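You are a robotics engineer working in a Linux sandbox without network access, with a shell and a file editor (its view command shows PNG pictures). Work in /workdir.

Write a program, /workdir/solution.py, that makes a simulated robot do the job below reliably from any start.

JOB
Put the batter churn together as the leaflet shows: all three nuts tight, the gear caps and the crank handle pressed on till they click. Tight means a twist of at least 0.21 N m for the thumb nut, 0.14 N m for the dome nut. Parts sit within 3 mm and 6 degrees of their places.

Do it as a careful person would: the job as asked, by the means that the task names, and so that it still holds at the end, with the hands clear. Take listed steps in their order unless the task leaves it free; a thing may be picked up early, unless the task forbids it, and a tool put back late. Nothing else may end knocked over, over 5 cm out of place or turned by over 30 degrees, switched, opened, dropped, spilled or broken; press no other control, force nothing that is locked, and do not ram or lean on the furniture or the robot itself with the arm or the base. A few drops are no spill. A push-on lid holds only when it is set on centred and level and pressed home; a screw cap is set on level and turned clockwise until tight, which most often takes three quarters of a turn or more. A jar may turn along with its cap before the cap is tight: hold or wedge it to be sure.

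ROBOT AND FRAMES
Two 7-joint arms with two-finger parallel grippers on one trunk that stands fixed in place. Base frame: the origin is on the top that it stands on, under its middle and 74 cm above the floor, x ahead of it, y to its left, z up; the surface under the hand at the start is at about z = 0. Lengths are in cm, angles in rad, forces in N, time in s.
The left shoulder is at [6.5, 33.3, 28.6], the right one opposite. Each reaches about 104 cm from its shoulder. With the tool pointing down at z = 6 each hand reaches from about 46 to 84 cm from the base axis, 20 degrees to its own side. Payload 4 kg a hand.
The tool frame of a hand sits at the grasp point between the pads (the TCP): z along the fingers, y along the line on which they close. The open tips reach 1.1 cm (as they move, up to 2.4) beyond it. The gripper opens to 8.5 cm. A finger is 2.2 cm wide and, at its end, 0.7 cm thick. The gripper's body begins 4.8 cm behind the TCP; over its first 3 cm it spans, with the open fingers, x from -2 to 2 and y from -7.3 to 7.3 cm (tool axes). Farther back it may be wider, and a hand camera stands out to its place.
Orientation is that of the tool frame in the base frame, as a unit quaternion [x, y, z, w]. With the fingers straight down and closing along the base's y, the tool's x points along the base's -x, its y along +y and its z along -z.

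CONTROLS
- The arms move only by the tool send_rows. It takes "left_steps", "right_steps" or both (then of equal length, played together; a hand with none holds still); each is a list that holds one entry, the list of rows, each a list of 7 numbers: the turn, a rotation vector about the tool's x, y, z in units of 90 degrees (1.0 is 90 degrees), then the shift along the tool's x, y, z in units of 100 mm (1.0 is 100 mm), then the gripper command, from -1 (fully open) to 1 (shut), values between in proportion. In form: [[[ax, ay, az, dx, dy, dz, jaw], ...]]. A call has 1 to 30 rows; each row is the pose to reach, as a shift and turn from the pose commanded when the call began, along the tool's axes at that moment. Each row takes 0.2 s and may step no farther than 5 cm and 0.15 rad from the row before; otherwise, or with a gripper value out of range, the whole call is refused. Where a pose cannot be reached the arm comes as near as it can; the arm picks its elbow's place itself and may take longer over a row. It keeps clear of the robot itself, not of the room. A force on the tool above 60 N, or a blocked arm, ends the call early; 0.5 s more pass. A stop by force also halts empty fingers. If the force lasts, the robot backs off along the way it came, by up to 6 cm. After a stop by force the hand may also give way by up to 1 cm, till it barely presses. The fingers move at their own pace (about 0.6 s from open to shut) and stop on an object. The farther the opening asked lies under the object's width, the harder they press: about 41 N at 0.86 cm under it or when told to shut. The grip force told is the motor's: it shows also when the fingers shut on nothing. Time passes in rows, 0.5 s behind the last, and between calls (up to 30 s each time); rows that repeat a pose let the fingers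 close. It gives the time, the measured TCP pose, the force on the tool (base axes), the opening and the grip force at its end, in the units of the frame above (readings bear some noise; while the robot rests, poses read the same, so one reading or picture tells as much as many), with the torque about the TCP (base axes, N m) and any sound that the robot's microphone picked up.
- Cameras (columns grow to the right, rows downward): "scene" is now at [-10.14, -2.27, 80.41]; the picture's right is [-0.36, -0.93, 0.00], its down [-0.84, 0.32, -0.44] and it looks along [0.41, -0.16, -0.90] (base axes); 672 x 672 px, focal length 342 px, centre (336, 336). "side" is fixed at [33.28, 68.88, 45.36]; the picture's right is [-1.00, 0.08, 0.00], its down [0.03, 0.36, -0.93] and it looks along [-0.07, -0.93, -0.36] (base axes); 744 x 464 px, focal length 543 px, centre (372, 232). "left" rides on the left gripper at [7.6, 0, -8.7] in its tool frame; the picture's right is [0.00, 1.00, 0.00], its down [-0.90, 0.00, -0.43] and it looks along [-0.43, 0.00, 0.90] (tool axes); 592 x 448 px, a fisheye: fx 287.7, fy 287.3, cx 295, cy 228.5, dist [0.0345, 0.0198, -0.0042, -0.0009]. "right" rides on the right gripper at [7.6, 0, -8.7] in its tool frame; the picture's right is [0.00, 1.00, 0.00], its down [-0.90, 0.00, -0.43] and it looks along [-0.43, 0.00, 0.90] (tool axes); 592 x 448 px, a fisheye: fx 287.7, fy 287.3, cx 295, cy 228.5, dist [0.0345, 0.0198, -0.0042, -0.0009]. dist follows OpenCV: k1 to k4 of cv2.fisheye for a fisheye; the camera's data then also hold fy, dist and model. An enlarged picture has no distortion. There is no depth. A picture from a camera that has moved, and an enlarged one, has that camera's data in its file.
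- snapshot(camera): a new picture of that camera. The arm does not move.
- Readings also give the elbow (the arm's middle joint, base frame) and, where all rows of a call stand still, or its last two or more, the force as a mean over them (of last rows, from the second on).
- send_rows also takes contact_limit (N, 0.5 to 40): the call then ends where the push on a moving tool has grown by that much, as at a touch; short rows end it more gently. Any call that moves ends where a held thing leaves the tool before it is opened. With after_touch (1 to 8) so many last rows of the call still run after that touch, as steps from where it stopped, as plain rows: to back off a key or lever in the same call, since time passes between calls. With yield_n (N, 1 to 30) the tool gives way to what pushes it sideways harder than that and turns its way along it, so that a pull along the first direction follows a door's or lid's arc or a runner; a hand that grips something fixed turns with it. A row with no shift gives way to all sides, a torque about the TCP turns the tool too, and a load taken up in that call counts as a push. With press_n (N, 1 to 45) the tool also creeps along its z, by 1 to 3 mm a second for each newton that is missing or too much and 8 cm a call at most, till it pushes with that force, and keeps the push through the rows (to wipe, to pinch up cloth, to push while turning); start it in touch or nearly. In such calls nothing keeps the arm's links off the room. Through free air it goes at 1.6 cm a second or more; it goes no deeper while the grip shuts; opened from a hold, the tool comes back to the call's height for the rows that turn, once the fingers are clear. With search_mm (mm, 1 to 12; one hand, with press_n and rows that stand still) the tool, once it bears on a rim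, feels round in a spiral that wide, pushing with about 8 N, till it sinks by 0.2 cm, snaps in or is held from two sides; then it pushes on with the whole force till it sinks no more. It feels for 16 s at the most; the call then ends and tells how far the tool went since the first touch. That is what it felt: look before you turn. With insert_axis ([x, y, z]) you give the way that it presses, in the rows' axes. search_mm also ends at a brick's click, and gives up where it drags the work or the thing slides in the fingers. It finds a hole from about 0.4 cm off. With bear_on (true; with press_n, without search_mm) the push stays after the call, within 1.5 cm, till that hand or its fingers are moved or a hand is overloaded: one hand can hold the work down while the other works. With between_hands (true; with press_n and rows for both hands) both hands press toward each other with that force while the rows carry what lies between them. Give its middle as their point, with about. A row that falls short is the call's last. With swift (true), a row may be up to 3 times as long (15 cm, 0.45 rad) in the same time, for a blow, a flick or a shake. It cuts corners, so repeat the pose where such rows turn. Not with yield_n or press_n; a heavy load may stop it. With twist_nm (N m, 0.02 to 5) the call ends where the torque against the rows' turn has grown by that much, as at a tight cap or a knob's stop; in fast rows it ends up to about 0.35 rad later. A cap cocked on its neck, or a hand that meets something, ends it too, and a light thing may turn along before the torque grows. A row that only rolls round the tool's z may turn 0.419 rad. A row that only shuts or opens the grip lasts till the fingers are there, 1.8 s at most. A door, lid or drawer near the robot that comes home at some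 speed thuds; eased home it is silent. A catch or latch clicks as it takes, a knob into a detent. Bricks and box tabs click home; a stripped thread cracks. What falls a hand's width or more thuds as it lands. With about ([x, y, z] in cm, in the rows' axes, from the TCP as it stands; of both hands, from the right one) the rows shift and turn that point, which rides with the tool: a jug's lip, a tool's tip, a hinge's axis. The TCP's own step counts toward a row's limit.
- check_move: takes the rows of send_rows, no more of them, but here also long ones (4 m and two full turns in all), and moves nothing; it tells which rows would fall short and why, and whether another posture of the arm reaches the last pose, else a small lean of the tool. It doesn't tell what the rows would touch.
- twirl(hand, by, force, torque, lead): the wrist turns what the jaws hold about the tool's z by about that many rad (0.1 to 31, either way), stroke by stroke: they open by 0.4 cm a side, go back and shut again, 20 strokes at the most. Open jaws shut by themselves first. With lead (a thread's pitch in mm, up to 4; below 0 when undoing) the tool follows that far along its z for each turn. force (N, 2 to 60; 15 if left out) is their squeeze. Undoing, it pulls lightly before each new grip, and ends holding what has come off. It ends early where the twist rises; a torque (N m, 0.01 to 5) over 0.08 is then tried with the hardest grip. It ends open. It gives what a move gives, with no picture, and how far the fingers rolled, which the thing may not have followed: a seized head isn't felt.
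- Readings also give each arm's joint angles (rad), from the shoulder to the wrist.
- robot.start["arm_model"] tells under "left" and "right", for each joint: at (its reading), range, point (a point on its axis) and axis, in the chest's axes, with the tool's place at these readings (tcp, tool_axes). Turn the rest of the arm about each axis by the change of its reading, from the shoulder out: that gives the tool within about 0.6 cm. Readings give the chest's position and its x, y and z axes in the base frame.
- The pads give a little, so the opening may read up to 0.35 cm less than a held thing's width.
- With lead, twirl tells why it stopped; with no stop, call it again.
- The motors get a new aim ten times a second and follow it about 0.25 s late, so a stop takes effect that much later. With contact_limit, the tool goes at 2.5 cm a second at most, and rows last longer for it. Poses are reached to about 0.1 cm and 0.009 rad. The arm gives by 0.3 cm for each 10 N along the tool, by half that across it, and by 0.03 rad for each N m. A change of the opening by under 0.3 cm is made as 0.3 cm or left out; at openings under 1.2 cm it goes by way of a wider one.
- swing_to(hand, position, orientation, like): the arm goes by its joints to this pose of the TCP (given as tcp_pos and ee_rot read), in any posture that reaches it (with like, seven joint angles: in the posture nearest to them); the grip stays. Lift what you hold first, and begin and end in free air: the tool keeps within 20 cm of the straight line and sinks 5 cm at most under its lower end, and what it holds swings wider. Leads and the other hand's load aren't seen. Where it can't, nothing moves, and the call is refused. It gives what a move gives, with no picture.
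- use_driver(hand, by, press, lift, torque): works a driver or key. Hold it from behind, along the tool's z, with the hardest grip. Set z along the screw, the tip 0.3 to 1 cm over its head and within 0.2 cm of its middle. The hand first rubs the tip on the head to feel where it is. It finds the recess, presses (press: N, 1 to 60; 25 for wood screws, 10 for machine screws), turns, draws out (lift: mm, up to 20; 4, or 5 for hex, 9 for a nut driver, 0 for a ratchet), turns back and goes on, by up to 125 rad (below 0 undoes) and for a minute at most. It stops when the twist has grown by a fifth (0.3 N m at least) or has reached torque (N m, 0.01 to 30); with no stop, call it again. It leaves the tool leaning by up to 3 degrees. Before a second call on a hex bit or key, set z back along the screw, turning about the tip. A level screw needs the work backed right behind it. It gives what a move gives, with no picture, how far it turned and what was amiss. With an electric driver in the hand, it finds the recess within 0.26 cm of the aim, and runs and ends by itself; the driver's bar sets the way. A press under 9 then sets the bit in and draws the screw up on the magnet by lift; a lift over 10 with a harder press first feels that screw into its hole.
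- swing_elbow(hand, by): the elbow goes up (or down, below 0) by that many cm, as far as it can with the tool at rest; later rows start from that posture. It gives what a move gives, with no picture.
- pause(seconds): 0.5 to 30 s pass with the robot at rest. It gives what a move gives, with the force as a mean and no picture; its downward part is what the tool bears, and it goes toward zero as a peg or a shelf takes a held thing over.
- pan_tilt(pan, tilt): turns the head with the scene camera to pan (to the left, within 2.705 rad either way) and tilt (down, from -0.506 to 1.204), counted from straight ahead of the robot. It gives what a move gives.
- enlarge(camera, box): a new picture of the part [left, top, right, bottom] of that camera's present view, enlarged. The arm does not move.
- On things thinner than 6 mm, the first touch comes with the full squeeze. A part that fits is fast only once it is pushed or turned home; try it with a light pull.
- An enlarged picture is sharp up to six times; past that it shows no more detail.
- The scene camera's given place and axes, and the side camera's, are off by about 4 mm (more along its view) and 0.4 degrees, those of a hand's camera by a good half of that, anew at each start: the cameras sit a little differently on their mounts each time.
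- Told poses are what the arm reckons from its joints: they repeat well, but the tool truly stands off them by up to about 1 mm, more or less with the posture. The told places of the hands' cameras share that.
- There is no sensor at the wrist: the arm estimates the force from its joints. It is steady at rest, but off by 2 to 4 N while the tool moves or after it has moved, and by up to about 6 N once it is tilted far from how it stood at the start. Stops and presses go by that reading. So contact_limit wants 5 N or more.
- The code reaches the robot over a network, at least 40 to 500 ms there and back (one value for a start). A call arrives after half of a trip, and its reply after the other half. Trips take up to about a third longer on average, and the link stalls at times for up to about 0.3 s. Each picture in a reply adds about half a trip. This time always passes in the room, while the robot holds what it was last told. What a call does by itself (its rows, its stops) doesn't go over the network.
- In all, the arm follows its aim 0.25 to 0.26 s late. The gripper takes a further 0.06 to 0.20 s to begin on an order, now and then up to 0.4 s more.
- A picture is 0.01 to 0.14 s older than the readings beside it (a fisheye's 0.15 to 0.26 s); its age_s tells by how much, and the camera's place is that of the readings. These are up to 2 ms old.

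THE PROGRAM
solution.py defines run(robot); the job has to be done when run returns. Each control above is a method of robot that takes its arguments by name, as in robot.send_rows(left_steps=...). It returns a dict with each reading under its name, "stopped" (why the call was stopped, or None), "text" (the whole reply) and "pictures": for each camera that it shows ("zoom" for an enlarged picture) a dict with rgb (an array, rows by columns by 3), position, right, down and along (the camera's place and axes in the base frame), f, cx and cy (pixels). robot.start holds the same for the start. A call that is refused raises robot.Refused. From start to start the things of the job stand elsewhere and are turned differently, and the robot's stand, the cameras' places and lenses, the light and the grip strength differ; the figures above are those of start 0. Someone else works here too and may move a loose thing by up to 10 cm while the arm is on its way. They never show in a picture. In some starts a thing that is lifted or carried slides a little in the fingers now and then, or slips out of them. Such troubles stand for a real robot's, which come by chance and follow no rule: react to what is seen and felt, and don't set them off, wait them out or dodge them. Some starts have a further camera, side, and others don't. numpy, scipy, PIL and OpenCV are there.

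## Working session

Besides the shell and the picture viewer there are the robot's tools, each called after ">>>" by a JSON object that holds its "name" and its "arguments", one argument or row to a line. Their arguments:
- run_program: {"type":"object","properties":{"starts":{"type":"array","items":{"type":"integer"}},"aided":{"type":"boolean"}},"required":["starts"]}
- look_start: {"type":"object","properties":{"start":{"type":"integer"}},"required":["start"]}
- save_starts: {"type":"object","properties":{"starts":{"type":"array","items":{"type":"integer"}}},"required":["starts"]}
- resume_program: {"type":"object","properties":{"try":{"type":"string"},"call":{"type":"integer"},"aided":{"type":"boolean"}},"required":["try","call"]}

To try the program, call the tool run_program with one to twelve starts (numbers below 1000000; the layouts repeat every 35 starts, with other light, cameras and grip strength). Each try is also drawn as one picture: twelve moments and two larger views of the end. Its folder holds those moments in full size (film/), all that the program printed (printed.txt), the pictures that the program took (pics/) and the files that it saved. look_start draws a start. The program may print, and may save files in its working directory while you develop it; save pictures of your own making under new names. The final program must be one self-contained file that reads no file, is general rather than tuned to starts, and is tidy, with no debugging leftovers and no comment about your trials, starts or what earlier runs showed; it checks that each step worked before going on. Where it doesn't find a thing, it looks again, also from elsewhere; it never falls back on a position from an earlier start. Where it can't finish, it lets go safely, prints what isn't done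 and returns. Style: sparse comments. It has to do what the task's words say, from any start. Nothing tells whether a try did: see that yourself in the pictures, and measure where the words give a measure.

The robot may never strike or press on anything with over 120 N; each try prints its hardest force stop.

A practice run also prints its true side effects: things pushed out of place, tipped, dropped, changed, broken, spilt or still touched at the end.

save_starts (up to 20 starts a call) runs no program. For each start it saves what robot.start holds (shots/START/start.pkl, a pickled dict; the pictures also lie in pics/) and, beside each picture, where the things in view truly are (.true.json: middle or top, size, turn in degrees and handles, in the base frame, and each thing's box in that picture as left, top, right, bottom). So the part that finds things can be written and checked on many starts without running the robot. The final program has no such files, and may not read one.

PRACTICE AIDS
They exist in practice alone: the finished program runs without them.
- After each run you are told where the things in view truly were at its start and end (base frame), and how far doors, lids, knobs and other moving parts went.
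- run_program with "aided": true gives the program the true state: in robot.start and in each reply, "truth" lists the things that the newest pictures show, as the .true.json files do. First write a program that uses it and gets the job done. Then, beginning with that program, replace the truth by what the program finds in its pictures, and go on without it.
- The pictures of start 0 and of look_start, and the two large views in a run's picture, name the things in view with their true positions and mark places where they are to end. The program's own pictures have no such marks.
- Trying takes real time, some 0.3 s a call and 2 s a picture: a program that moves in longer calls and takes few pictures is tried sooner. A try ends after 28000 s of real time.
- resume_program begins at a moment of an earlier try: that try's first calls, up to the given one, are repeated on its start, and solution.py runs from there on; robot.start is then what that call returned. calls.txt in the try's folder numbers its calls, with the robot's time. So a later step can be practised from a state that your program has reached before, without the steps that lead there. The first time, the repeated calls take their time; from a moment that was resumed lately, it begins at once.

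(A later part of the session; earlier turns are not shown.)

```bash
cd /workdir && cat src/a_geometry.py src/b_shapes.py
```

```text
"""Assembles the batter churn with two arms and their hand cameras. Lengths in cm, angles in rad."""
import collections
import contextlib
import itertools

import cv2
import numpy as np
from scipy.sparse.csgraph import dijkstra
from scipy.spatial import ConvexHull, cKDTree
from scipy.spatial.transform import Rotation

PI = np.pi
X, Y, UP = np.eye(3)


class Trouble(Exception):
    """A step did not work out."""


class Lost(Trouble):
    """A thing has to be looked for."""

    def __init__(self, thing, how):
        super().__init__(f"the {thing.kind.name} {how}")
        self.thing = thing


# ---------------------------------------------------------------- poses

def wrap(angle, period=2 * PI):
    return (angle + period / 2) % period - period / 2


def unit(v):
    return v / (np.linalg.norm(v, axis=-1, keepdims=True) + 1e-12)


def frame(position=(0, 0, 0), axes=None):
    pose = np.eye(4)
    pose[:3, 3] = position
    if axes is not None:
        pose[:3, :3] = axes
    return pose


def shift(x=0.0, y=0.0, z=0.0):
    return frame((x, y, z))


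def turn(axis, angle):
    return frame(axes=cv2.Rodrigues(np.asarray(axis, float) * angle)[0])


def twist(six):
    return frame(six[:3], cv2.Rodrigues(np.array(six[3:6], float))[0])


def six_of(pose):
    return np.r_[pose[:3, 3], Rotation.from_matrix(pose[:3, :3]).as_rotvec()]


def inverse(pose):
    return frame(-pose[:3, :3].T @ pose[:3, 3], pose[:3, :3].T)


def apply(pose, points):
    return np.asarray(points, float) @ pose[:3, :3].T + pose[:3, 3]


def upright(position, yaw=0.0):
    return frame(position) @ turn(UP, yaw)


def along(position, z_axis, x_hint):
    z = unit(np.asarray(z_axis, float))
    y = unit(np.cross(z, x_hint))
    return frame(position, np.column_stack([np.cross(y, z), y, z]))


def yaw_of(pose):
    return np.arctan2(pose[1, 0], pose[0, 0])


def tilt_of(pose):
    return np.arccos(np.clip(pose[2, 2], -1, 1))


def heading(angle):
    return np.array([np.cos(angle), np.sin(angle), 0.0])


def apart(a, b):
    return np.linalg.norm(np.asarray(a)[:2] - np.asarray(b)[:2])


DOWN = frame(axes=np.diag([1.0, -1.0, -1.0]))


# ---------------------------------------------------------------- shapes

# How a face differs from what lies beside it, as a direction in log RGB.
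ANY = (0, 0, 0)
LIGHT = (0.58, 0.58, 0.58)
DARK = (-0.58, -0.58, -0.58)
RED = (0.8, -0.6, -0.2)
GREEN = (-0.9, 0.7, 0.2)
BRASS = (0.4, 0.4, -0.8)
PALE = (-0.7, 0.2, 0.7)
UNSEEN = (np.nan,) * 3


def ring(radius, count=24):
    angles = np.arange(count) * 2 * PI / count
    return radius * np.column_stack([np.cos(angles), np.sin(angles)])


def oblong(half_x, half_y, corner=0.0):
    if not corner:
        return np.array([(1, 1), (-1, 1), (-1, -1), (1, -1)]) * (half_x, half_y)
    return np.array([oblong(half_x - corner, half_y - corner)[k] + corner * heading((k + j / 4) * PI / 2)[:2]
                     for k in range(4) for j in range(5)])


def toothed(root, tip, count):
    steps = ((-0.29, root), (-0.16, tip), (0.16, tip), (0.29, root))
    return np.array([radius * heading((k + part) * 2 * PI / count)[:2] for k in range(count) for part, radius in steps])


def lifted(outline, z, at=(0, 0)):
    return np.column_stack([outline + at, np.full(len(outline), float(z))])


class Shape:
    """A rigid thing as edges to look for, convex solids that hide edges, and points to keep clear of.

    An edge row holds a point, its tangent, the normals of its two faces, and
    its contrast as an outline and as a crease.
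    """

    def __init__(self, spacing=0.25):
        self.spacing = spacing
        self.edges = np.zeros((0, 6, 3))
        self.cloud = np.zeros((0, 3))
        self.cones = []
        self.solids = []

    def edge(self, a, b, face, other, outline=ANY, crease=ANY):
        count = max(1, int(np.linalg.norm(b - a) / self.spacing))
        rows = [(a + (b - a) * (k + 1) / (count + 1), unit(b - a), face, other, outline, crease) for k in range(count)]
        self.edges = np.concatenate([self.edges, np.array(rows, float)])
        return self

    def rim(self, outline, z, at=(0, 0), tones=(ANY, ANY), hole=False, under=False, slope=0.0):
        corners = lifted(outline, z, at)
        for a, b in zip(corners, np.roll(corners, -1, 0)):
            side = unit(np.cross(b - a, UP)) * (-1 if hole else 1)
            self.edge(a, b, -UP if under else UP, unit(side + slope * UP), *tones)
        return self

    def circle(self, radius, z, at=(0, 0), **options):
        count = int(np.clip(2 * PI * radius / self.spacing, 16, 72))
        return self.rim(ring(radius / np.cos(PI / count), count), z, at, **options)

    def solid(self, corners):
        hull = ConvexHull(corners)
        self.solids.append(np.unique(hull.equations.round(4), axis=0))
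        points = []
        for a, b, c in corners[hull.simplices]:
            n = int(max(np.linalg.norm(b - a), np.linalg.norm(c - a), np.linalg.norm(c - b)) / (3 * self.spacing)) + 1
            i, j = np.triu_indices(n + 1)
            points.append(a + np.outer(i, b - a) / n + np.outer(n - j, c - a) / n)
        points = np.concatenate(points)
        keep = np.unique(np.round(points / (2 * self.spacing)), axis=0, return_index=True)[1]
        self.cloud = np.concatenate([self.cloud, points[keep]])
        return self

    def slab(self, outline, z0, z1, at=(0, 0)):
        return self.solid(np.concatenate([lifted(outline, z0, at), lifted(outline, z1, at)]))

    def tube(self, a, b, radius):
        length = np.linalg.norm(np.subtract(b, a))
        rings = [lifted(ring(share * radius, 10), z) for share, z in
                 ((0.6, -0.9 * radius), (1.03, -0.3 * radius), (1.03, length + 0.3 * radius), (0.6, length + 0.9 * radius))]
        return self.solid(apply(along(a, np.subtract(b, a), (1, 0.3, 0.1)), np.concatenate(rings)))

    def prism(self, outline, z0, z1, at=(0, 0), tone=ANY, crease=LIGHT, base=True, uprights=False):
        self.slab(outline, z0, z1, at).rim(outline, z1, at, (tone, crease))
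        if base:
            self.rim(outline, z0, at, (tone, UNSEEN), under=True)
        if uprights:
            low = lifted(outline, z0, at)
            sides = unit(np.cross(np.roll(low, -1, 0) - low, UP))
            for corner, face, other in zip(low, sides, np.roll(sides, 1, 0)):
                self.edge(corner, corner + (z1 - z0) * UP, face, other, tone, UNSEEN)
        return self

    def rod(self, a, b, r0, r1, tone=ANY):
        self.cones.append((np.array(a, float), np.array(b, float), r0, r1, tone))
        return self

    def cone(self, z0, z1, r0, r1=None, at=(0, 0), tone=ANY, top=LIGHT, base=True, sides=True):
        r1 = r0 if r1 is None else r1
        slope = (r0 - r1) / (z1 - z0)
        self.solid(np.concatenate([lifted(ring(r0, 16), z0, at), lifted(ring(r1, 16), z1, at)]))
        if sides:
            self.rod((*at, z0), (*at, z1), r0, r1, tone)
        if top is not None:
            self.circle(r1, z1, at, tones=(tone, top), slope=slope)
        if base:
            self.circle(r0, z0, at, tones=(tone, ANY), under=True, slope=slope)
        return self

    def moved(self, pose):
        copy = Shape(self.spacing)
        copy.edges = self.edges.copy()
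        copy.edges[:, 0] = apply(pose, self.edges[:, 0])
        copy.edges[:, 1:4] = self.edges[:, 1:4] @ pose[:3, :3].T
        copy.cloud = apply(pose, self.cloud)
        copy.cones = [(apply(pose, a), apply(pose, b), *rest) for a, b, *rest in self.cones]
        copy.solids = [planes @ inverse(pose) for planes in self.solids]
        return copy

    def above(self, z):
        part = self + Shape()
        part.edges = part.edges[part.edges[:, 0, 2] > z]
        return part

    def __add__(self, other):
        both = Shape(self.spacing)
        both.edges = np.concatenate([self.edges, other.edges])
        both.cloud = np.concatenate([self.cloud, other.cloud])
        both.cones, both.solids = self.cones + other.cones, self.solids + other.solids
        return both

    def hides(self, points, eye, inset=0.03):
        hidden = np.zeros(len(points), bool)
        for planes in self.solids:
            depth = points @ planes[:, :3].T + planes[:, 3] + inset
            rate = (eye - points) @ planes[:, :3].T
            cross = -depth / np.where(abs(rate) < 1e-9, 1e-9, rate)
            enter = np.where(rate <= -1e-9, cross, 0).max(1)
            leave = np.where(rate > -1e-9, cross, 1).min(1)
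            hidden |= enter < leave
        return hidden

    def seen_from(self, eye):
        """Rows of point, tangent, outward direction and contrast for the edges that show."""
        point, tangent, face, other, outline, crease = self.edges.transpose(1, 0, 2)
        sight = unit(eye - point)
        first, second = (face * sight).sum(1), (other * sight).sum(1)
        both = ((first > 0) & (second > 0))[:, None]
        tone = np.where(both & (second > 0.06)[:, None], crease, outline)
        rows = [np.stack([point, tangent, np.where(both, other, face + other), tone], 1)[(first > 0) | (second > 0)]]
        for a, b, r0, r1, tone in self.cones:
            length, axis = np.linalg.norm(b - a), unit(b - a)
            rise = (eye - a) @ axis
            across = eye - a - rise * axis
            cosine = (r0 + (r1 - r0) * rise / length) / (np.linalg.norm(across) + 1e-9)
            if abs(cosine) > 0.95:
                continue
            count = max(1, int(length / self.spacing))
            for sign in (1, -1):
                out = cosine * unit(across) + sign * np.sqrt(1 - cosine ** 2) * np.cross(axis, unit(across))
                start, run = a + r0 * out, b - a + (r1 - r0) * out
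                rows.append(np.array([(start + run * (k + 1) / (count + 1), unit(run), out, tone) for k in range(count)]))
        rows = np.concatenate(rows)
        rows = rows[~np.isnan(rows[:, 3, 0])]
        return rows[~self.hides(rows[:, 0], eye)]


# Places on the foot, and on the bridge as counted from the middle of its top.
POST_X, FOOT_TOP, BOWL_Z, BRIDGE_TOP, STUD_TOP = 10.8, 1.2, 1.4, 11.4, 12.5
BEATER_X, SLOT_X, GEAR_Z, CAP_Z, CRANK_Z, DOME_Z, PIN_TOP = 3.4, 6.3, 0.7, 2.5, 4.1, 5.3, 6.2
CRANK_REACH, CRANK_THICK = 5.75, 1.1
SMALL_TEETH, LARGE_TEETH = 16, 29
TRAY_TOP, LEAFLET_DEPTH = 0.4, 21.0


def pin_shape(radius, length, chamfer):
    shape = Shape(0.1).cone(0, length - 1.3 * chamfer, radius, top=None, base=False)
    return shape.cone(length - 1.3 * chamfer, length, radius, radius - chamfer, top=ANY, base=False, sides=False)


def stud_shape():
    return pin_shape(0.4, STUD_TOP - BRIDGE_TOP, 0.1)


def spindle_tip_shape():
    return pin_shape(0.3, PIN_TOP - DOME_Z, 0.1)


def crank_pin_shape():
    return Shape(0.07).circle(0.35, 1.3, tones=(PALE, PALE)).circle(0.27, 1.4, tones=(PALE, ANY))


def foot_shape():
    shape = Shape(0.6).prism(oblong(13, 7.5, 2.5), 0, FOOT_TOP, tone=RED, crease=UNSEEN, base=False)
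    for x in (POST_X, -POST_X):
        post = Shape(0.15).circle(1.0, 10.2, (x, 0), tones=(PALE, PALE)).slab(ring(0.4, 8), 10.2, STUD_TOP - 0.1, (x, 0))
        shape = shape + post.circle(0.3, STUD_TOP, (x, 0)) + Shape(0.3).slab(ring(1.0, 16), FOOT_TOP, 10.2, (x, 0))
    return shape


def bowl_shape():
    shape = Shape(0.5).circle(8.24, 7.6, slope=-9).circle(5.84, 0.22, tones=(ANY, ANY)).slab(ring(6.0, 16), 0, 0.1)
    for k, wall in itertools.product(range(16), (((6.0, 0.05), (6.1, 0), (7.3, 2), (7.4, 2)), ((7.3, 2), (7.4, 2), (8.0, 7.5), (8.2, 7.5)))):
        shape.solid(np.array([r * heading((k + side) * PI / 8) + z * UP for side in (0, 1) for r, z in wall]))
    return shape


def bridge_shape():
    shape = Shape(0.7).prism(oblong(12.5, 2.7, 1.3), -1.2, 0, tone=RED, crease=UNSEEN)
    fine = Shape(0.25).cone(0, GEAR_Z, 0.9, tone=PALE, top=PALE, base=False, sides=False)
    fine.slab(ring(0.4, 12), GEAR_Z, DOME_Z).slab(ring(0.3, 8), DOME_Z, PIN_TOP - 0.1).circle(0.2, PIN_TOP)
    for sign in (1, -1):
        fine.circle(0.475, 0, (sign * POST_X, 0), tones=(ANY, LIGHT), hole=True)
        fine.circle(1.65, 0, (sign * BEATER_X, 0), tones=(RED, LIGHT), hole=True)
        fine.rim(oblong(0.76, 0.28), 0, (sign * SLOT_X, 0), (ANY, LIGHT), hole=True)
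    return fine + shape


def thumb_nut_shape():
    knurl = ring(1, 48) * np.tile((1.39, 1.3), 24)[:, None]
    shape = Shape(0.1).rim(knurl, 1.12, tones=(BRASS, UNSEEN)).rim(knurl, 0.075, tones=(BRASS, UNSEEN), under=True)
    return shape.circle(0.43, 1.2, tones=(ANY, LIGHT), hole=True) + Shape(0.2).slab(ring(1.32, 16), 0.05, 1.15)


def wiper_shape():
    head = Shape(0.2).prism(oblong(0.88, 0.79, 0.2), 0.05, 1.93, tone=GREEN, crease=UNSEEN, uprights=True)
    blade = Shape(0.3).prism(oblong(0.7, 4.18, 0.5), -0.19, 0.19, (0, -3.18), tone=GREEN, crease=UNSEEN)
    return head + blade.moved(turn(X, PI / 2))


def beater_shape():
    shape = Shape(0.22).cone(0, 0.7, 1.9, top=ANY).cone(-0.95, 0, 1.6, top=None, base=False)
    shape.cone(-1.2, -0.95, 1.43, 1.6, top=None).cone(-3.3, -1.2, 0.25, top=None, base=False)
    shape.prism(oblong(0.335, 0.335), 0.7, CAP_Z, crease=UNSEEN, base=False, uprights=True)
    return shape.cone(CAP_Z, 3.1, 0.28, top=None, base=False).cone(3.1, 3.2, 0.28, 0.21, top=ANY, base=False, sides=False)


def peg_shape():
    shape = Shape(0.07).rim(oblong(0.315, 0.315), CAP_Z, tones=(LIGHT, LIGHT)).rim(oblong(0.355, 0.355), CAP_Z, tones=(DARK, UNSEEN))
    return shape.rim(oblong(0.35, 0.35), 0.7, tones=(DARK, UNSEEN), under=True)


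def cage_shape():
    shape = Shape(0.4)
    wire = ((0.3, -3.3), (1.35, -4.9), (1.35, -7.5), (0.85, -8.5), (0, -8.75))
    for k in range(4):
        bends = [r * heading(k * PI / 2) + z * UP for r, z in wire]
        for a, b in zip(bends[:3], bends[1:]):
            shape.rod(a, b, 0.08, 0.08)
        shape.cloud = np.concatenate([shape.cloud, bends])
    return shape


def small_gear_shape():
    shape = Shape(0.1).rim(oblong(0.4, 0.4), 1.8, tones=(LIGHT, LIGHT), hole=True)
    shape.rim(toothed(1.11, 1.28, SMALL_TEETH), 1.8, tones=(ANY, LIGHT))
    return shape + Shape(0.2).slab(ring(1.12, 16), 0, 1.8)


def large_gear_shape():
    shape = Shape(0.2).slab(ring(2.1, 20), 0, 1.4).rim(toothed(2.09, 2.26, LARGE_TEETH), 1.4, tones=(ANY, LIGHT))
    shape.cone(1.4, 3.4, 1.25, top=ANY, base=False).prism(oblong(0.74, 0.74), 3.4, 4.5, base=False)
    return shape + Shape(0.12).circle(0.44, 4.5, tones=(LIGHT, LIGHT), hole=True)


def bore_shape(radius):
    return Shape(0.07).circle(radius, 0, tones=(LIGHT, LIGHT), hole=True, under=True)


def drum_shape(radius, length, tone=ANY):
    """The outline of a toothed or knurled part that lies on its side."""
    return Shape(0.15).cone(0, length, radius, tone=tone, top=UNSEEN)


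def cap_shape():
    shape = Shape(0.15).cone(0, 1.0, 0.8, tone=DARK, top=UNSEEN)
    return shape.cone(1.0, 1.3, 0.8, 0.5, tone=DARK, base=False) + bore_shape(0.3)


def crank_shape():
    half = [(6.7, 0.35), (6.05, 0.9), (0.8, 1.5), (-0.8, 1.5), (-1.5, 0.8)]
    outline = np.array(half + [(x, -y) for x, y in half[::-1]])
    shape = Shape(0.25).prism(outline, 0, CRANK_THICK, tone=RED, crease=UNSEEN)
    shape.slab(ring(0.33, 12), CRANK_THICK, 2.4, (CRANK_REACH, 0)).circle(0.35, 2.4, (CRANK_REACH, 0), tones=(ANY, PALE))
    return shape + Shape(0.15).rim(oblong(0.8, 0.8), CRANK_THICK, tones=(RED, LIGHT), hole=True)


def dome_nut_shape():
    return Shape(0.2).cone(0, 1.2, 1.25, top=ANY).cone(1.2, 1.8, 1.25, 0.8, top=ANY, base=False) + bore_shape(0.33)


def handle_shape():
    shape = Shape(0.2).cone(0, 1.7, 0.9, 1.05, tone=DARK, top=None).cone(1.7, 2.55, 1.05, 1.24, tone=DARK, top=UNSEEN, base=False)
    return shape.cone(2.55, 3.3, 1.24, 1.11, tone=DARK, top=UNSEEN, base=False).slab(ring(0.4, 8), 3.3, 3.55) + bore_shape(0.38)


def tray_shape():
    shape = Shape(0.7).rim(oblong(14.5, 8.3, 1.0), 0.8, tones=(PALE, PALE))
    shape.cloud = shape.edges[:, 0] * (0.99, 0.98, 1.15)
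    return shape


def rack_shape():
    shape = Shape(0.3).slab(oblong(12, 2.75), 0, 4.0) + Shape(1.0).rim(oblong(12, 2.75), 4.0)
    for x in (-9.4, -2.2):
        shape.circle(1.6, 4.0, (x, 0), tones=(LIGHT, LIGHT), hole=True)
    return shape


def leaflet_shape():
    corners = np.array([(0, 21.2, 0.1), (0, -21.2, 0.1), (15.4, -21.2, 26.9), (15.4, 21.2, 26.9)])
    shape, face = Shape(0.6), unit(np.array([-26.8, 0, 15.4]))
    shape.solid(np.r_[corners, corners[2:] + 3 * X, corners[:2] + LEAFLET_DEPTH * X])
    for a, b in ((corners[0], corners[1]), (corners[1], corners[1:3].mean(0)), (corners[::3].mean(0), corners[0])):
        shape.edge(a, b, face, unit(np.cross(face, a - b)), PALE, PALE)
    return shape


def mast_shape():
    shape = Shape(0.8).slab(ring(5.8, 12), 0, 9).slab(oblong(8, 2.8), 8.5, 12.5)
    return shape.tube((-0.6, 0, 13), (-16.5, 0, 73), 2.5).tube((-16, 0, 77), (-13, 0, 85), 8)
```

```bash
cd /workdir && cat src/c_vision.py src/d_arm.py
```

```text
# ---------------------------------------------------------------- seeing

CAMERA_LEAN = 0.4447
MOUNT = frame((7.57, 0, -8.7)) @ turn(Y, -CAMERA_LEAN) @ turn(UP, PI / 2)


def tip_reach(opening):
    return 2.4 - 5.7 * (1 - np.sqrt(1 - ((opening / 2 - 0.5) / 5.7) ** 2))


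def hand_boxes(opening):
    """The gripper as boxes (low corner, high corner) in the tool frame, for one side of y."""
    gap, tip = opening / 2, tip_reach(opening)
    return np.array([
        [(-1.1, gap, tip - 1.5), (1.1, gap + 0.85, tip)],
        [(-1.15, gap, tip - 3.8), (1.15, gap + 1.5, tip - 1.5)],
        [(-1.95, gap * 0.8, tip - 5.5), (1.95, gap + 2.9, tip - 3.8)],
        [(-2.0, 0, -8.0), (2.0, 4.9 + gap * 0.57, min(tip - 5.5, -4.8))],
        [(-3.2, 0, -14.0), (3.2, 3.8, -7.0)],
        [(-5.8, 0, -11.5), (-3.0, 1.8, -7.0)],
        [(3.0, 0, -12.0), (9.7, 1.6, -7.6)],
        [(0.0, 0, -15.8), (8.2, 4.7, -12.3)]])


def finger_shape(opening):
    shape = Shape()
    for (low, high), flip in itertools.product(hand_boxes(opening)[:5], (1, -1)):
        shape.solids.append(np.column_stack([np.r_[np.eye(3), -np.eye(3)] * (1, flip, 1), np.r_[-high, low]]))
    return shape


class View:
    """A hand camera's picture with the place it was taken from."""

    def __init__(self, picture, tool, mount, opening, arms=None):
        self.rgb, self.tool, self.opening = np.ascontiguousarray(picture["rgb"]), tool, opening
        self.focal = np.array([picture["f"], picture.get("fy", picture["f"])])
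        self.centre = np.array([picture["cx"], picture["cy"]])
        self.bend = picture["dist"] if picture.get("model") == "fisheye" else None
        self.size = np.array(self.rgb.shape[1::-1])
        self.smooth = cv2.GaussianBlur(self.rgb.astype(np.float32), (0, 0), 0.8)
        self.cache = {}
        self.pose = tool @ mount
        self.screen = finger_shape(opening).moved(tool) + (arms or Shape())

    @property
    def eye(self):
        return self.pose[:3, 3]

    def pixels(self, local):
        if self.bend is None:
            return self.centre + self.focal * local[..., :2] / np.maximum(local[..., 2:], 0.1)
        radius = np.linalg.norm(local[..., :2], axis=-1, keepdims=True) + 1e-9
        angle = np.arctan2(radius, local[..., 2:])
        return self.centre + self.focal * local[..., :2] / radius * angle * np.polyval([*self.bend[::-1], 1], angle ** 2)

    def project(self, points):
        return self.pixels(apply(inverse(self.pose), points))

    def shows(self, points, margin=4):
        uv = self.project(points)
        inside = ((uv > margin) & (uv < self.size - 1 - margin)).all(1)
        if self.bend is not None:
            inside &= np.linalg.norm(uv - self.centre, axis=1) < 315 - margin
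        inside[inside] = ~self.screen.hides(points[inside], self.eye, -0.06)
        return inside

    def scale(self, point):
        """Pixels per cm at a point."""
        local = apply(inverse(self.pose), point)
        distance = np.linalg.norm(local)
        return self.focal[0] / distance * (max(local[2] / distance, 0.5) ** -1.5 if self.bend is None else 1)

    def slopes(self, blur):
        level = int(np.clip(np.round(np.log2(max(blur, 1e-3) / 1.1)), 0, 4))
        if level not in self.cache:
            image = self.smooth
            for _ in range(level):
                image = cv2.pyrDown(image)
            image = cv2.GaussianBlur(np.log(image + 14), (0, 0), 0.8)
            self.cache[level] = [cv2.Sobel(image, -1, dx, 1 - dx, scale=0.4) for dx in (1, 0)]
        return 2 ** level, self.cache[level]

    def sight(self, shape, pose, cover=None):
        """The shape's edge points that show here, with their normals in the picture and their contrast."""
        rows = shape.seen_from(apply(inverse(pose), self.eye))
        points = apply(pose, rows[:, 0])
        keep = self.shows(points)
        if cover is not None:
            keep &= ~cover.hides(points, self.eye, -0.04)
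        rows = rows[keep]
        uv, ahead, out = (self.project(apply(pose, rows[:, 0] + 0.01 * step)) for step in (0, rows[:, 1], rows[:, 2]))
        normal = unit(ahead - uv)[:, ::-1] * (1, -1)
        normal *= np.where(((out - uv) * normal).sum(1) < 0, -1, 1)[:, None]
        return rows[:, 0], uv, normal, rows[:, 3]

    def nearest_edges(self, uv, normal, tone, reach):
        """How far along each normal the best edge lies, and how strong it is."""
        steps = np.arange(-reach - 1.5, reach + 1.6, 0.5)
        line = uv[:, None] + normal[:, None] * steps[:, None]
        profile = sum(sample(self.smooth, line + k * (normal[:, ::-1] * (1, -1))[:, None]) for k in (-1.5, 0, 1.5)) / 3
        level = cv2.blur(profile, (11, 1), borderType=cv2.BORDER_REPLICATE)[:, 2:-2] + 14
        strength = contrast((profile[:, :-4] - profile[:, 4:]) / level, tone[:, None])
        steps, rows = steps[2:-2], np.arange(len(uv))
        peaks = (strength[:, 1:-1] >= strength[:, :-2]) & (strength[:, 1:-1] >= strength[:, 2:])
        merit = peaks * np.sqrt(np.maximum(strength[:, 1:-1], 0)) * np.exp(-0.5 * (steps[1:-1] / (0.6 * reach)) ** 2)
        k = merit.argmax(1) + 1
        before, peak, after = strength[rows, k - 1], strength[rows, k], strength[rows, k + 1]
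        offset = steps[k] + 0.25 * np.clip((before - after) / np.minimum(before - 2 * peak + after, -1e-9), -1, 1)
        return offset, peak * peaks[rows, k - 1]


def sample(image, uv):
    uv = uv.astype(np.float32)
    return cv2.remap(image, uv[..., 0], uv[..., 1], cv2.INTER_LINEAR, borderMode=cv2.BORDER_REPLICATE)


def contrast(step, tone):
    return np.where(tone.any(-1), (step * tone).sum(-1), 0.8 * np.linalg.norm(step, axis=-1))


def lattice(reach, step, axes=(X, Y)):
    ticks = np.arange(-int(reach / step), int(reach / step) + 1) * step
    return np.array(list(itertools.product(ticks, repeat=len(axes)))) @ np.array(axes)


def scan(shape, views, poses, offsets, step, cover=None, keep=3):
    """Tries each pose at each offset; returns the few that match the edges in the views best."""
    results = []
    for pose in poses:
        total, count = np.zeros(len(offsets)), 6
        for view in views:
            points, _, normal, tone = view.sight(shape, pose, cover)
            if not len(points):
                continue
            some = np.unique(np.linspace(0, len(points) - 1, 120).astype(int))
            points, normal, tone = apply(pose, points[some]), normal[some].astype(np.float32), tone[some]
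            shrink, (across, down) = view.slopes(0.7 * step * view.scale(pose[:3, 3]))
            uv = view.project(points + offsets[:, None]) / shrink
            across, down = sample(across, uv), sample(down, uv)
            outward = contrast(-across * normal[:, :1] - down * normal[:, 1:], tone.astype(np.float32))
            sideways = 0.8 * np.linalg.norm(across * normal[:, 1:] - down * normal[:, :1], axis=-1)
            total += np.tanh((outward - 0.7 * sideways) / 0.2).sum(1)
            count += len(points)
        for _ in range(min(keep, 2)):
            best = total.argmax()
            results.append((total[best] / count, frame(offsets[best]) @ pose))
            total[np.linalg.norm(offsets - offsets[best], axis=1) < 2.5 * step] = -1e9
    return [pose for _, pose in sorted(results, key=lambda result: -result[0])[:keep]]


def matches(shape, view, pose, reach, cover=None):
    """Model points with the picture's edge points that belong to them."""
    points, uv, normal, tone = view.sight(shape, pose, cover)
    if not len(points):
        return points, uv, normal, np.zeros(0)
    offset, strength = view.nearest_edges(uv, normal, tone, reach)
    return points, uv + normal * offset[:, None], normal, np.clip((strength - 0.025) / 0.06, 0, 1)


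def solve(misses, values, spread, weight, softness, rounds=3):
    """Robust least squares on pixel misses, with the values drawn toward zero by their spread."""
    for _ in range(rounds):
        miss = misses(values)
        slope = np.column_stack([(misses(values + 1e-4 * step) - miss) / 1e-4 for step in np.eye(len(values))])
        trust = 0.25 * weight / (1 + (miss / softness) ** 2) / max(softness, 1) ** 2
        normal = slope.T @ (slope * trust[:, None]) + np.diag(spread ** -2.0)
        values = values - np.linalg.solve(normal, slope.T @ (trust * miss) + values / spread ** 2)
    return values, np.linalg.inv(normal)


class Fit:
    """A shape's pose refined on the edges in some views, with the share of its edges that were found."""

    def __init__(self, shape, views, pose, spread, reach=0.25, cover=None, prior=None):
        prior = pose if prior is None else prior
        spread, values = np.array(spread, float), six_of(inverse(prior) @ pose)
        self.pose, self.score, self.count, self.doubt = pose, 0.0, 0, spread
        for share in (1, 0.7, 0.45, 0.3, 0.15, 0.1):
            reaches = [max(2.5, share * reach * view.scale(self.pose[:3, 3])) for view in views]
            found = [matches(shape, view, self.pose, r, cover) for view, r in zip(views, reaches)]
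            weight = np.concatenate([match[3] for match in found])
            if len(weight) < 8:
                return

            def misses(values):
                placed = prior @ twist(values)
                return np.concatenate([((view.project(apply(placed, points)) - uv) * normal).sum(1)
                                       for view, (points, uv, normal, _) in zip(views, found)])

            values, doubt = solve(misses, values, spread, weight, max(0.8, np.mean(reaches) / 4), 2)
            self.pose, self.doubt = prior @ twist(values), np.sqrt(np.diag(doubt))
        slack = np.concatenate([np.full(len(match[3]), np.hypot(0.9, 0.012 * view.scale(self.pose[:3, 3])))
                                for view, match in zip(views, found)])
        self.count = len(weight)
        self.score = (weight * np.exp(-0.5 * (misses(values) / slack) ** 2)).sum() / (self.count + 4)


def locate(shape, views, poses, offsets, step, spread, cover=None, keep=3):
    starts = scan(shape, views, poses, offsets, step, cover, keep)
    return max((Fit(shape, views, start, spread, 1.8 * step, cover) for start in starts), key=lambda fit: fit.score)



class Map:
    """One picture as seen from above, in brightness, redness and blueness against the table's wood."""
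    CELL, HEIGHT = 0.3, 1.0
    XS, YS = np.arange(-6, 76, CELL), np.arange(-88, 80, CELL)
    POINTS = np.stack(np.broadcast_arrays(XS[:, None], YS, HEIGHT), -1)

    def __init__(self, view):
        self.view = view
        self.valid = view.shows(self.POINTS.reshape(-1, 3)).reshape(self.POINTS.shape[:2])
        red, green, blue = np.log(sample(view.smooth, view.project(self.POINTS)) + 6).transpose(2, 0, 1)
        tones = np.stack([green, red - green, blue - green], -1)
        seen = tones[self.valid]
        self.tones = tones - np.median(seen[seen[:, 2] < np.percentile(seen[:, 2], 20)], 0)
        self.tray = np.zeros_like(self.valid)

    def ground(self, cells):
        """The colour that prevails round each of these cells."""
        cells = cells & self.valid
        tones = np.where(cells[..., None], self.tones, np.median(self.tones[cells], 0) if cells.any() else 0)
        coarse = np.clip(tones[::3, ::3] * 60 + 128, 0, 255).astype(np.uint8)
        return (cv2.resize(cv2.medianBlur(coarse, 9), cells.shape[::-1]) - 128.0) / 60

    def share(self, colour):
        light, red, blue = self.tones.transpose(2, 0, 1)
        grey = ramp(blue, 0.08, 0.2) * ramp(red, -0.03, -0.13) * ramp(red, -0.48, -0.38)
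        if colour in ("white", "black"):
            around = np.where(self.tray[..., None], self.ground(self.tray), self.ground(~self.tray))
            odd = ramp(np.linalg.norm((self.tones - around) * (1, 1.5, 1.5), axis=-1), 0.08, 0.3)
            return odd * (grey * ramp(light, -0.6, -0.3) if colour == "white" else np.sqrt(grey) * ramp(light, -0.15, -0.4))
        return {"red": ramp(red, 0.15, 0.35), "green": ramp(red, -0.36, -0.48) * ramp(blue, 0.35, 0.25),
                "brass": ramp(blue, -0.15, -0.35), "grey": grey, "wood": ramp(blue, 0.2, 0.1)}[colour]

    def patches(self, colour, half_x, half_y, free):
        """Poses of the patches of a colour and size that stand out in the free cells, the clearest first."""
        skip = 3 if half_x > 5 else 1
        share = np.where(self.valid & free, self.share(colour), 0.2 * ~self.valid)[::skip, ::skip].astype(np.float32)
        band, cell = min(half_y, 2.0), self.CELL * skip
        spots = lattice(np.hypot(half_x, half_y) + band, cell)
        yaws = [0.0] if half_x == half_y else np.arange(0, PI, PI / 24)
        levels = []
        for yaw in yaws:
            beyond = np.linalg.norm(np.maximum(abs(apply(turn(UP, -yaw), spots)[:, :2]) - (half_x - band, half_y - band), 0), axis=1)
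            inside, around = beyond < band, (beyond > 1.2 * band) & (beyond < 2 * band)
            kernel = inside / inside.sum() - 0.8 * around / around.sum()
            levels.append(cv2.filter2D(share, -1, kernel.reshape(round(len(spots) ** 0.5), -1)))
        level, reach = np.max(levels, 0), 2 * int(1.5 * half_y / cell) + 3
        peaks = (level >= cv2.dilate(level, np.ones((reach, reach), np.uint8))) & (level > 0.3)
        found = zip(level[peaks], self.POINTS[::skip, ::skip][peaks], np.argmax(levels, 0)[peaks])
        return [upright(point, yaws[k]) for _, point, k in sorted(found, key=lambda patch: -patch[0])]

    def right_edge(self):
        """The y at which the wood ends on the right, if that shows."""
        rows = self.valid & (self.XS[:, None] > 15) & (self.XS[:, None] < 65)
        wood = (self.share("wood") * rows).sum(0) / np.maximum(rows.sum(0), 1)
        rise = np.convolve(wood, np.r_[np.ones(6), 0, -np.ones(6)] / 6, "same")
        rise *= (np.roll(rows.sum(0), 7) > 25) & (self.YS < -38) & (self.YS > -86)
        return self.YS[rise.argmax()] if rise.max() > 0.55 else None


def ramp(values, none, full):
    return np.clip((values - none) / (full - none), 0, 1)

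# ---------------------------------------------------------------- arms

MAST = mast_shape()


def box_distance(points, low, high):
    beyond = np.maximum(low - points, points - high)
    return np.linalg.norm(np.maximum(beyond, 0), axis=-1) + np.minimum(beyond.max(-1), 0)


def link_distance(points, a, b):
    share = np.clip((points - a) @ (b - a) / ((b - a) @ (b - a)), 0, 1)
    return np.linalg.norm(points - a - share[:, None] * (b - a), axis=1)


class Linkage:
    """An arm as shoulder, elbow and wrist joints, sized from the robot's own model of it."""

    def __init__(self, model, chest):
        pose, points, axes = np.eye(4), [], []
        for at, point, axis in zip(model["at"], model["point"], model["axis"]):
            points.append(apply(pose, point) + chest)
            axes.append(pose[:3, :3] @ axis)
            pose = pose @ frame(point) @ turn(unit(np.array(axis)), -at) @ frame(-np.array(point))
        self.shoulder = np.r_[points[0][:2], points[1][2]]
        self.lengths = np.diff([points[1][2], points[3][2], points[5][2], (apply(pose, model["tcp"]) + chest)[2]])
        self.signs = np.round(np.sum(axes, axis=1))
        self.low, self.high = np.array(model["range"]).T

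    def forward(self, joints):
        """The tool's pose, the elbow and the wrist."""
        a, pose, stops = joints * self.signs, frame(self.shoulder), []
        for k, length in enumerate(self.lengths):
            pose = pose @ turn(UP, a[2 * k]) @ turn(Y, a[2 * k + 1]) @ shift(z=length)
            stops.append(pose[:3, 3])
        return pose @ turn(UP, a[6] + PI), stops[0], stops[1]

    def solve(self, tool, roll_margin=0.2):
        """The elbow-up joint angles for a tool pose, or None."""
        upper, lower, last = self.lengths
        wrist = tool[:3, 3] - last * tool[:3, 2] - self.shoulder
        span = np.linalg.norm(wrist)
        if not 15 < span < upper + lower - 1:
            return None
        swing = np.arctan2(wrist[1], wrist[0])
        lean = np.arctan2(np.hypot(*wrist[:2]), wrist[2]) - np.arccos((upper ** 2 + span ** 2 - lower ** 2) / (2 * upper * span))
        bend = PI - np.arccos((upper ** 2 + lower ** 2 - span ** 2) / (2 * upper * lower))
        rest = turn(Y, -lean - bend) @ turn(UP, -swing) @ tool @ turn(UP, PI)
        spin = np.arctan2(rest[1, 2], rest[0, 2]) if np.hypot(rest[0, 2], rest[1, 2]) > 0.02 else 0.0
        spin = wrap(spin, PI) if abs(spin) > 2.2 else spin
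        rest = turn(UP, -spin) @ rest
        nod = np.arctan2(rest[0, 2], rest[2, 2])
        joints = np.array([swing, lean, 0, bend, spin, nod, yaw_of(turn(Y, -nod) @ rest)]) * self.signs
        margin = np.array([0.8, 0.1, 0, 0.06, 0.3, 0.08, roll_margin])
        if lean < -0.6 or (joints < self.low + margin).any() or (joints > self.high - margin).any():
            return None
        return joints

    def links(self, joints):
        """Capsules (end, end, radius) round the arm from its base to the gripper."""
        tool, elbow, wrist = self.forward(joints)
        return [(self.shoulder * (1, 1, 0), self.shoulder - 8 * UP, 5.0), (self.shoulder, elbow, 6.0),
                (elbow, wrist, 5.2), (wrist, tool[:3, 3] - 17 * tool[:3, 2], 4.6)]

    def shape(self, joints, count=5):
        """The first links of the arm; the fifth is the gripper."""
        shape = Shape(0.8)
        for link in self.links(joints)[:count]:
            shape.tube(*link)
        if count == 5:
            shape = shape + Shape(0.8).slab(oblong(8, 7.3), -16, 2.4, (2, 0)).moved(self.forward(joints)[0])
        return shape


class Hand:
    def __init__(self, robot, side, readings):
        self.robot, self.side, self.readings = robot, side, readings
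        self.other = None
        self.linkage = Linkage(robot.start["arm_model"][side], np.array(robot.start["chest position"]))
        self.lens = View(robot.start["pictures"][side], np.eye(4), MOUNT, 0)
        self.lens.screen = Shape()
        self.mount = MOUNT
        self.aim = self.pose
        self.jaw, self.span = -1.0, 0.0
        self.load = self.grip = self.way_back = None
        self.heard = ""
        self.still = False

    def read(self, name):
        return np.array(self.readings[f"{self.side}_{name}"], float)

    @property
    def pose(self):
        return frame(self.read("tcp_pos"), Rotation.from_quat(self.read("ee_rot")).as_matrix())

    @property
    def joints(self):
        return self.read("joint angles")

    @property
    def opening(self):
        return float(self.read("grip_width"))

    @property
    def load_points(self):
        return None if self.load is None else apply(self.grip, self.load.kind.shape.cloud)

    @property
    def clicked(self):
        return "snap" in self.heard or "click" in self.heard

    def call(self, control, aim=None, **arguments):
        """Uses a control. The pose that the arm aims for is tracked, as it stops a little off it at random."""
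        reply = getattr(self.robot, control)(**arguments)
        self.readings.update(reply)
        self.heard += reply["text"]
        self.still = False
        off = np.ones(6) if aim is None or reply["stopped"] else six_of(inverse(aim) @ self.pose)
        self.aim = aim if np.linalg.norm(off[:3]) < 0.3 and np.linalg.norm(off[3:]) < 0.03 else self.pose
        if self.load and self.opening < 0.5 * self.span:
            thing, self.load = self.load, None
            thing.pose = self.pose @ self.grip
            raise Lost(thing, "has slipped out of the fingers")
        return reply

    def rows(self, steps, **options):
        rows = [[*(step[3:] / (PI / 2)), *(step[:3] / 10), self.jaw] for step in np.array(steps, float)]
        aim = None if "press_n" in options else self.aim @ twist(steps[-1])
        return self.call("send_rows", aim, **{self.side + "_steps": [np.array(rows).tolist()]}, **options)

    def move(self, target, pace=2.5, **options):
        """Goes straight to a pose, by pace cm a row; with a contact limit, returns whether that ended it."""
        while True:
            way = six_of(inverse(self.aim) @ target)
            count = int(max(np.linalg.norm(way[:3]) / pace, np.linalg.norm(way[3:]) / 0.1)) + 1
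            before = self.pose
            stopped = self.rows([way * (k + 1) / count for k in range(min(count, 30))], **options)["stopped"]
            if stopped and not options:
                raise Trouble("the hand was stopped on its way")
            if stopped or count <= 30 or np.allclose(before, self.pose, atol=0.05):
                return bool(stopped)

    def settle(self, target, within=0.04):
        """Comes down to a pose till it is met finely."""
        for _ in range(4):
            way = [six_of(inverse(self.aim) @ shift(*offset) @ target) for offset in ((0.15, 0.15, 0.4), (0, 0, 0.3), (0, 0, 0))]
            self.rows([way[0], way[0], way[1], way[1], way[2]])
            miss = (self.pose[:3, 3] - target[:3, 3]) * (1, 1, 0)
            dbg('   #settle', (self.pose[:3, 3] - target[:3, 3]) * 10, six_of(inverse(self.pose) @ target)[3:] * 1000)
            if np.linalg.norm(miss) < within:
                break
            self.aim = frame(0.35 * miss) @ self.aim

    def swing(self, target, joints):
        try:
            reply = self.call("swing_to", target, hand=self.side, position=target[:3, 3].tolist(), like=joints.tolist(),
                              orientation=Rotation.from_matrix(target[:3, :3]).as_quat().tolist())
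        except self.robot.Refused:
            return False
        if reply["stopped"] or np.linalg.norm(self.pose[:3, 3] - target[:3, 3]) > 1:
            raise Trouble("the arm was stopped on its way")
        return True

    def open(self, width):
        self.jaw = float(np.clip(1 - width / 4.25, -1, 1))
        self.rows([np.zeros(6)])

    def rest(self):
        if not self.still:
            self.call("pause", self.aim, seconds=0.5)
            self.still = True

    def glance(self):
        self.rest()
        picture = self.robot.snapshot(camera=self.side)["pictures"][self.side]
        arms = self.linkage.shape(self.joints, 2) + self.other.linkage.shape(self.other.joints) + MAST
        return View(picture, self.pose, self.mount, self.opening, arms)

    def look(self, point, radius):
        """A picture of that much round a point, enlarged as far as it goes."""
        self.rest()
        local = apply(inverse(self.pose @ self.mount), point)
        half = max(48, self.lens.focal[0] * np.arctan(radius / np.linalg.norm(local)))
        if half > 100 and half + np.linalg.norm(self.lens.pixels(local) - self.lens.centre) > 200:
            return self.glance()
        middle = np.clip(self.lens.pixels(local), half, self.lens.size - half)
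        box = [int(edge) for edge in (*(middle - half), *(middle + half))]
        picture = self.robot.enlarge(camera=self.side, box=box)["pictures"]["zoom"]
        return View(picture, self.pose, self.mount, self.opening)

    def inspect(self, pose, spots):
        """Close looks at those spots of a thing that are in view."""
        points = apply(pose, spots[:, :3])
        seen = self.lens.shows(apply(MOUNT @ inverse(self.pose @ self.mount), points), 10)
        return [self.look(point, radius) for point, radius in zip(points[seen], spots[seen, 3])]
```

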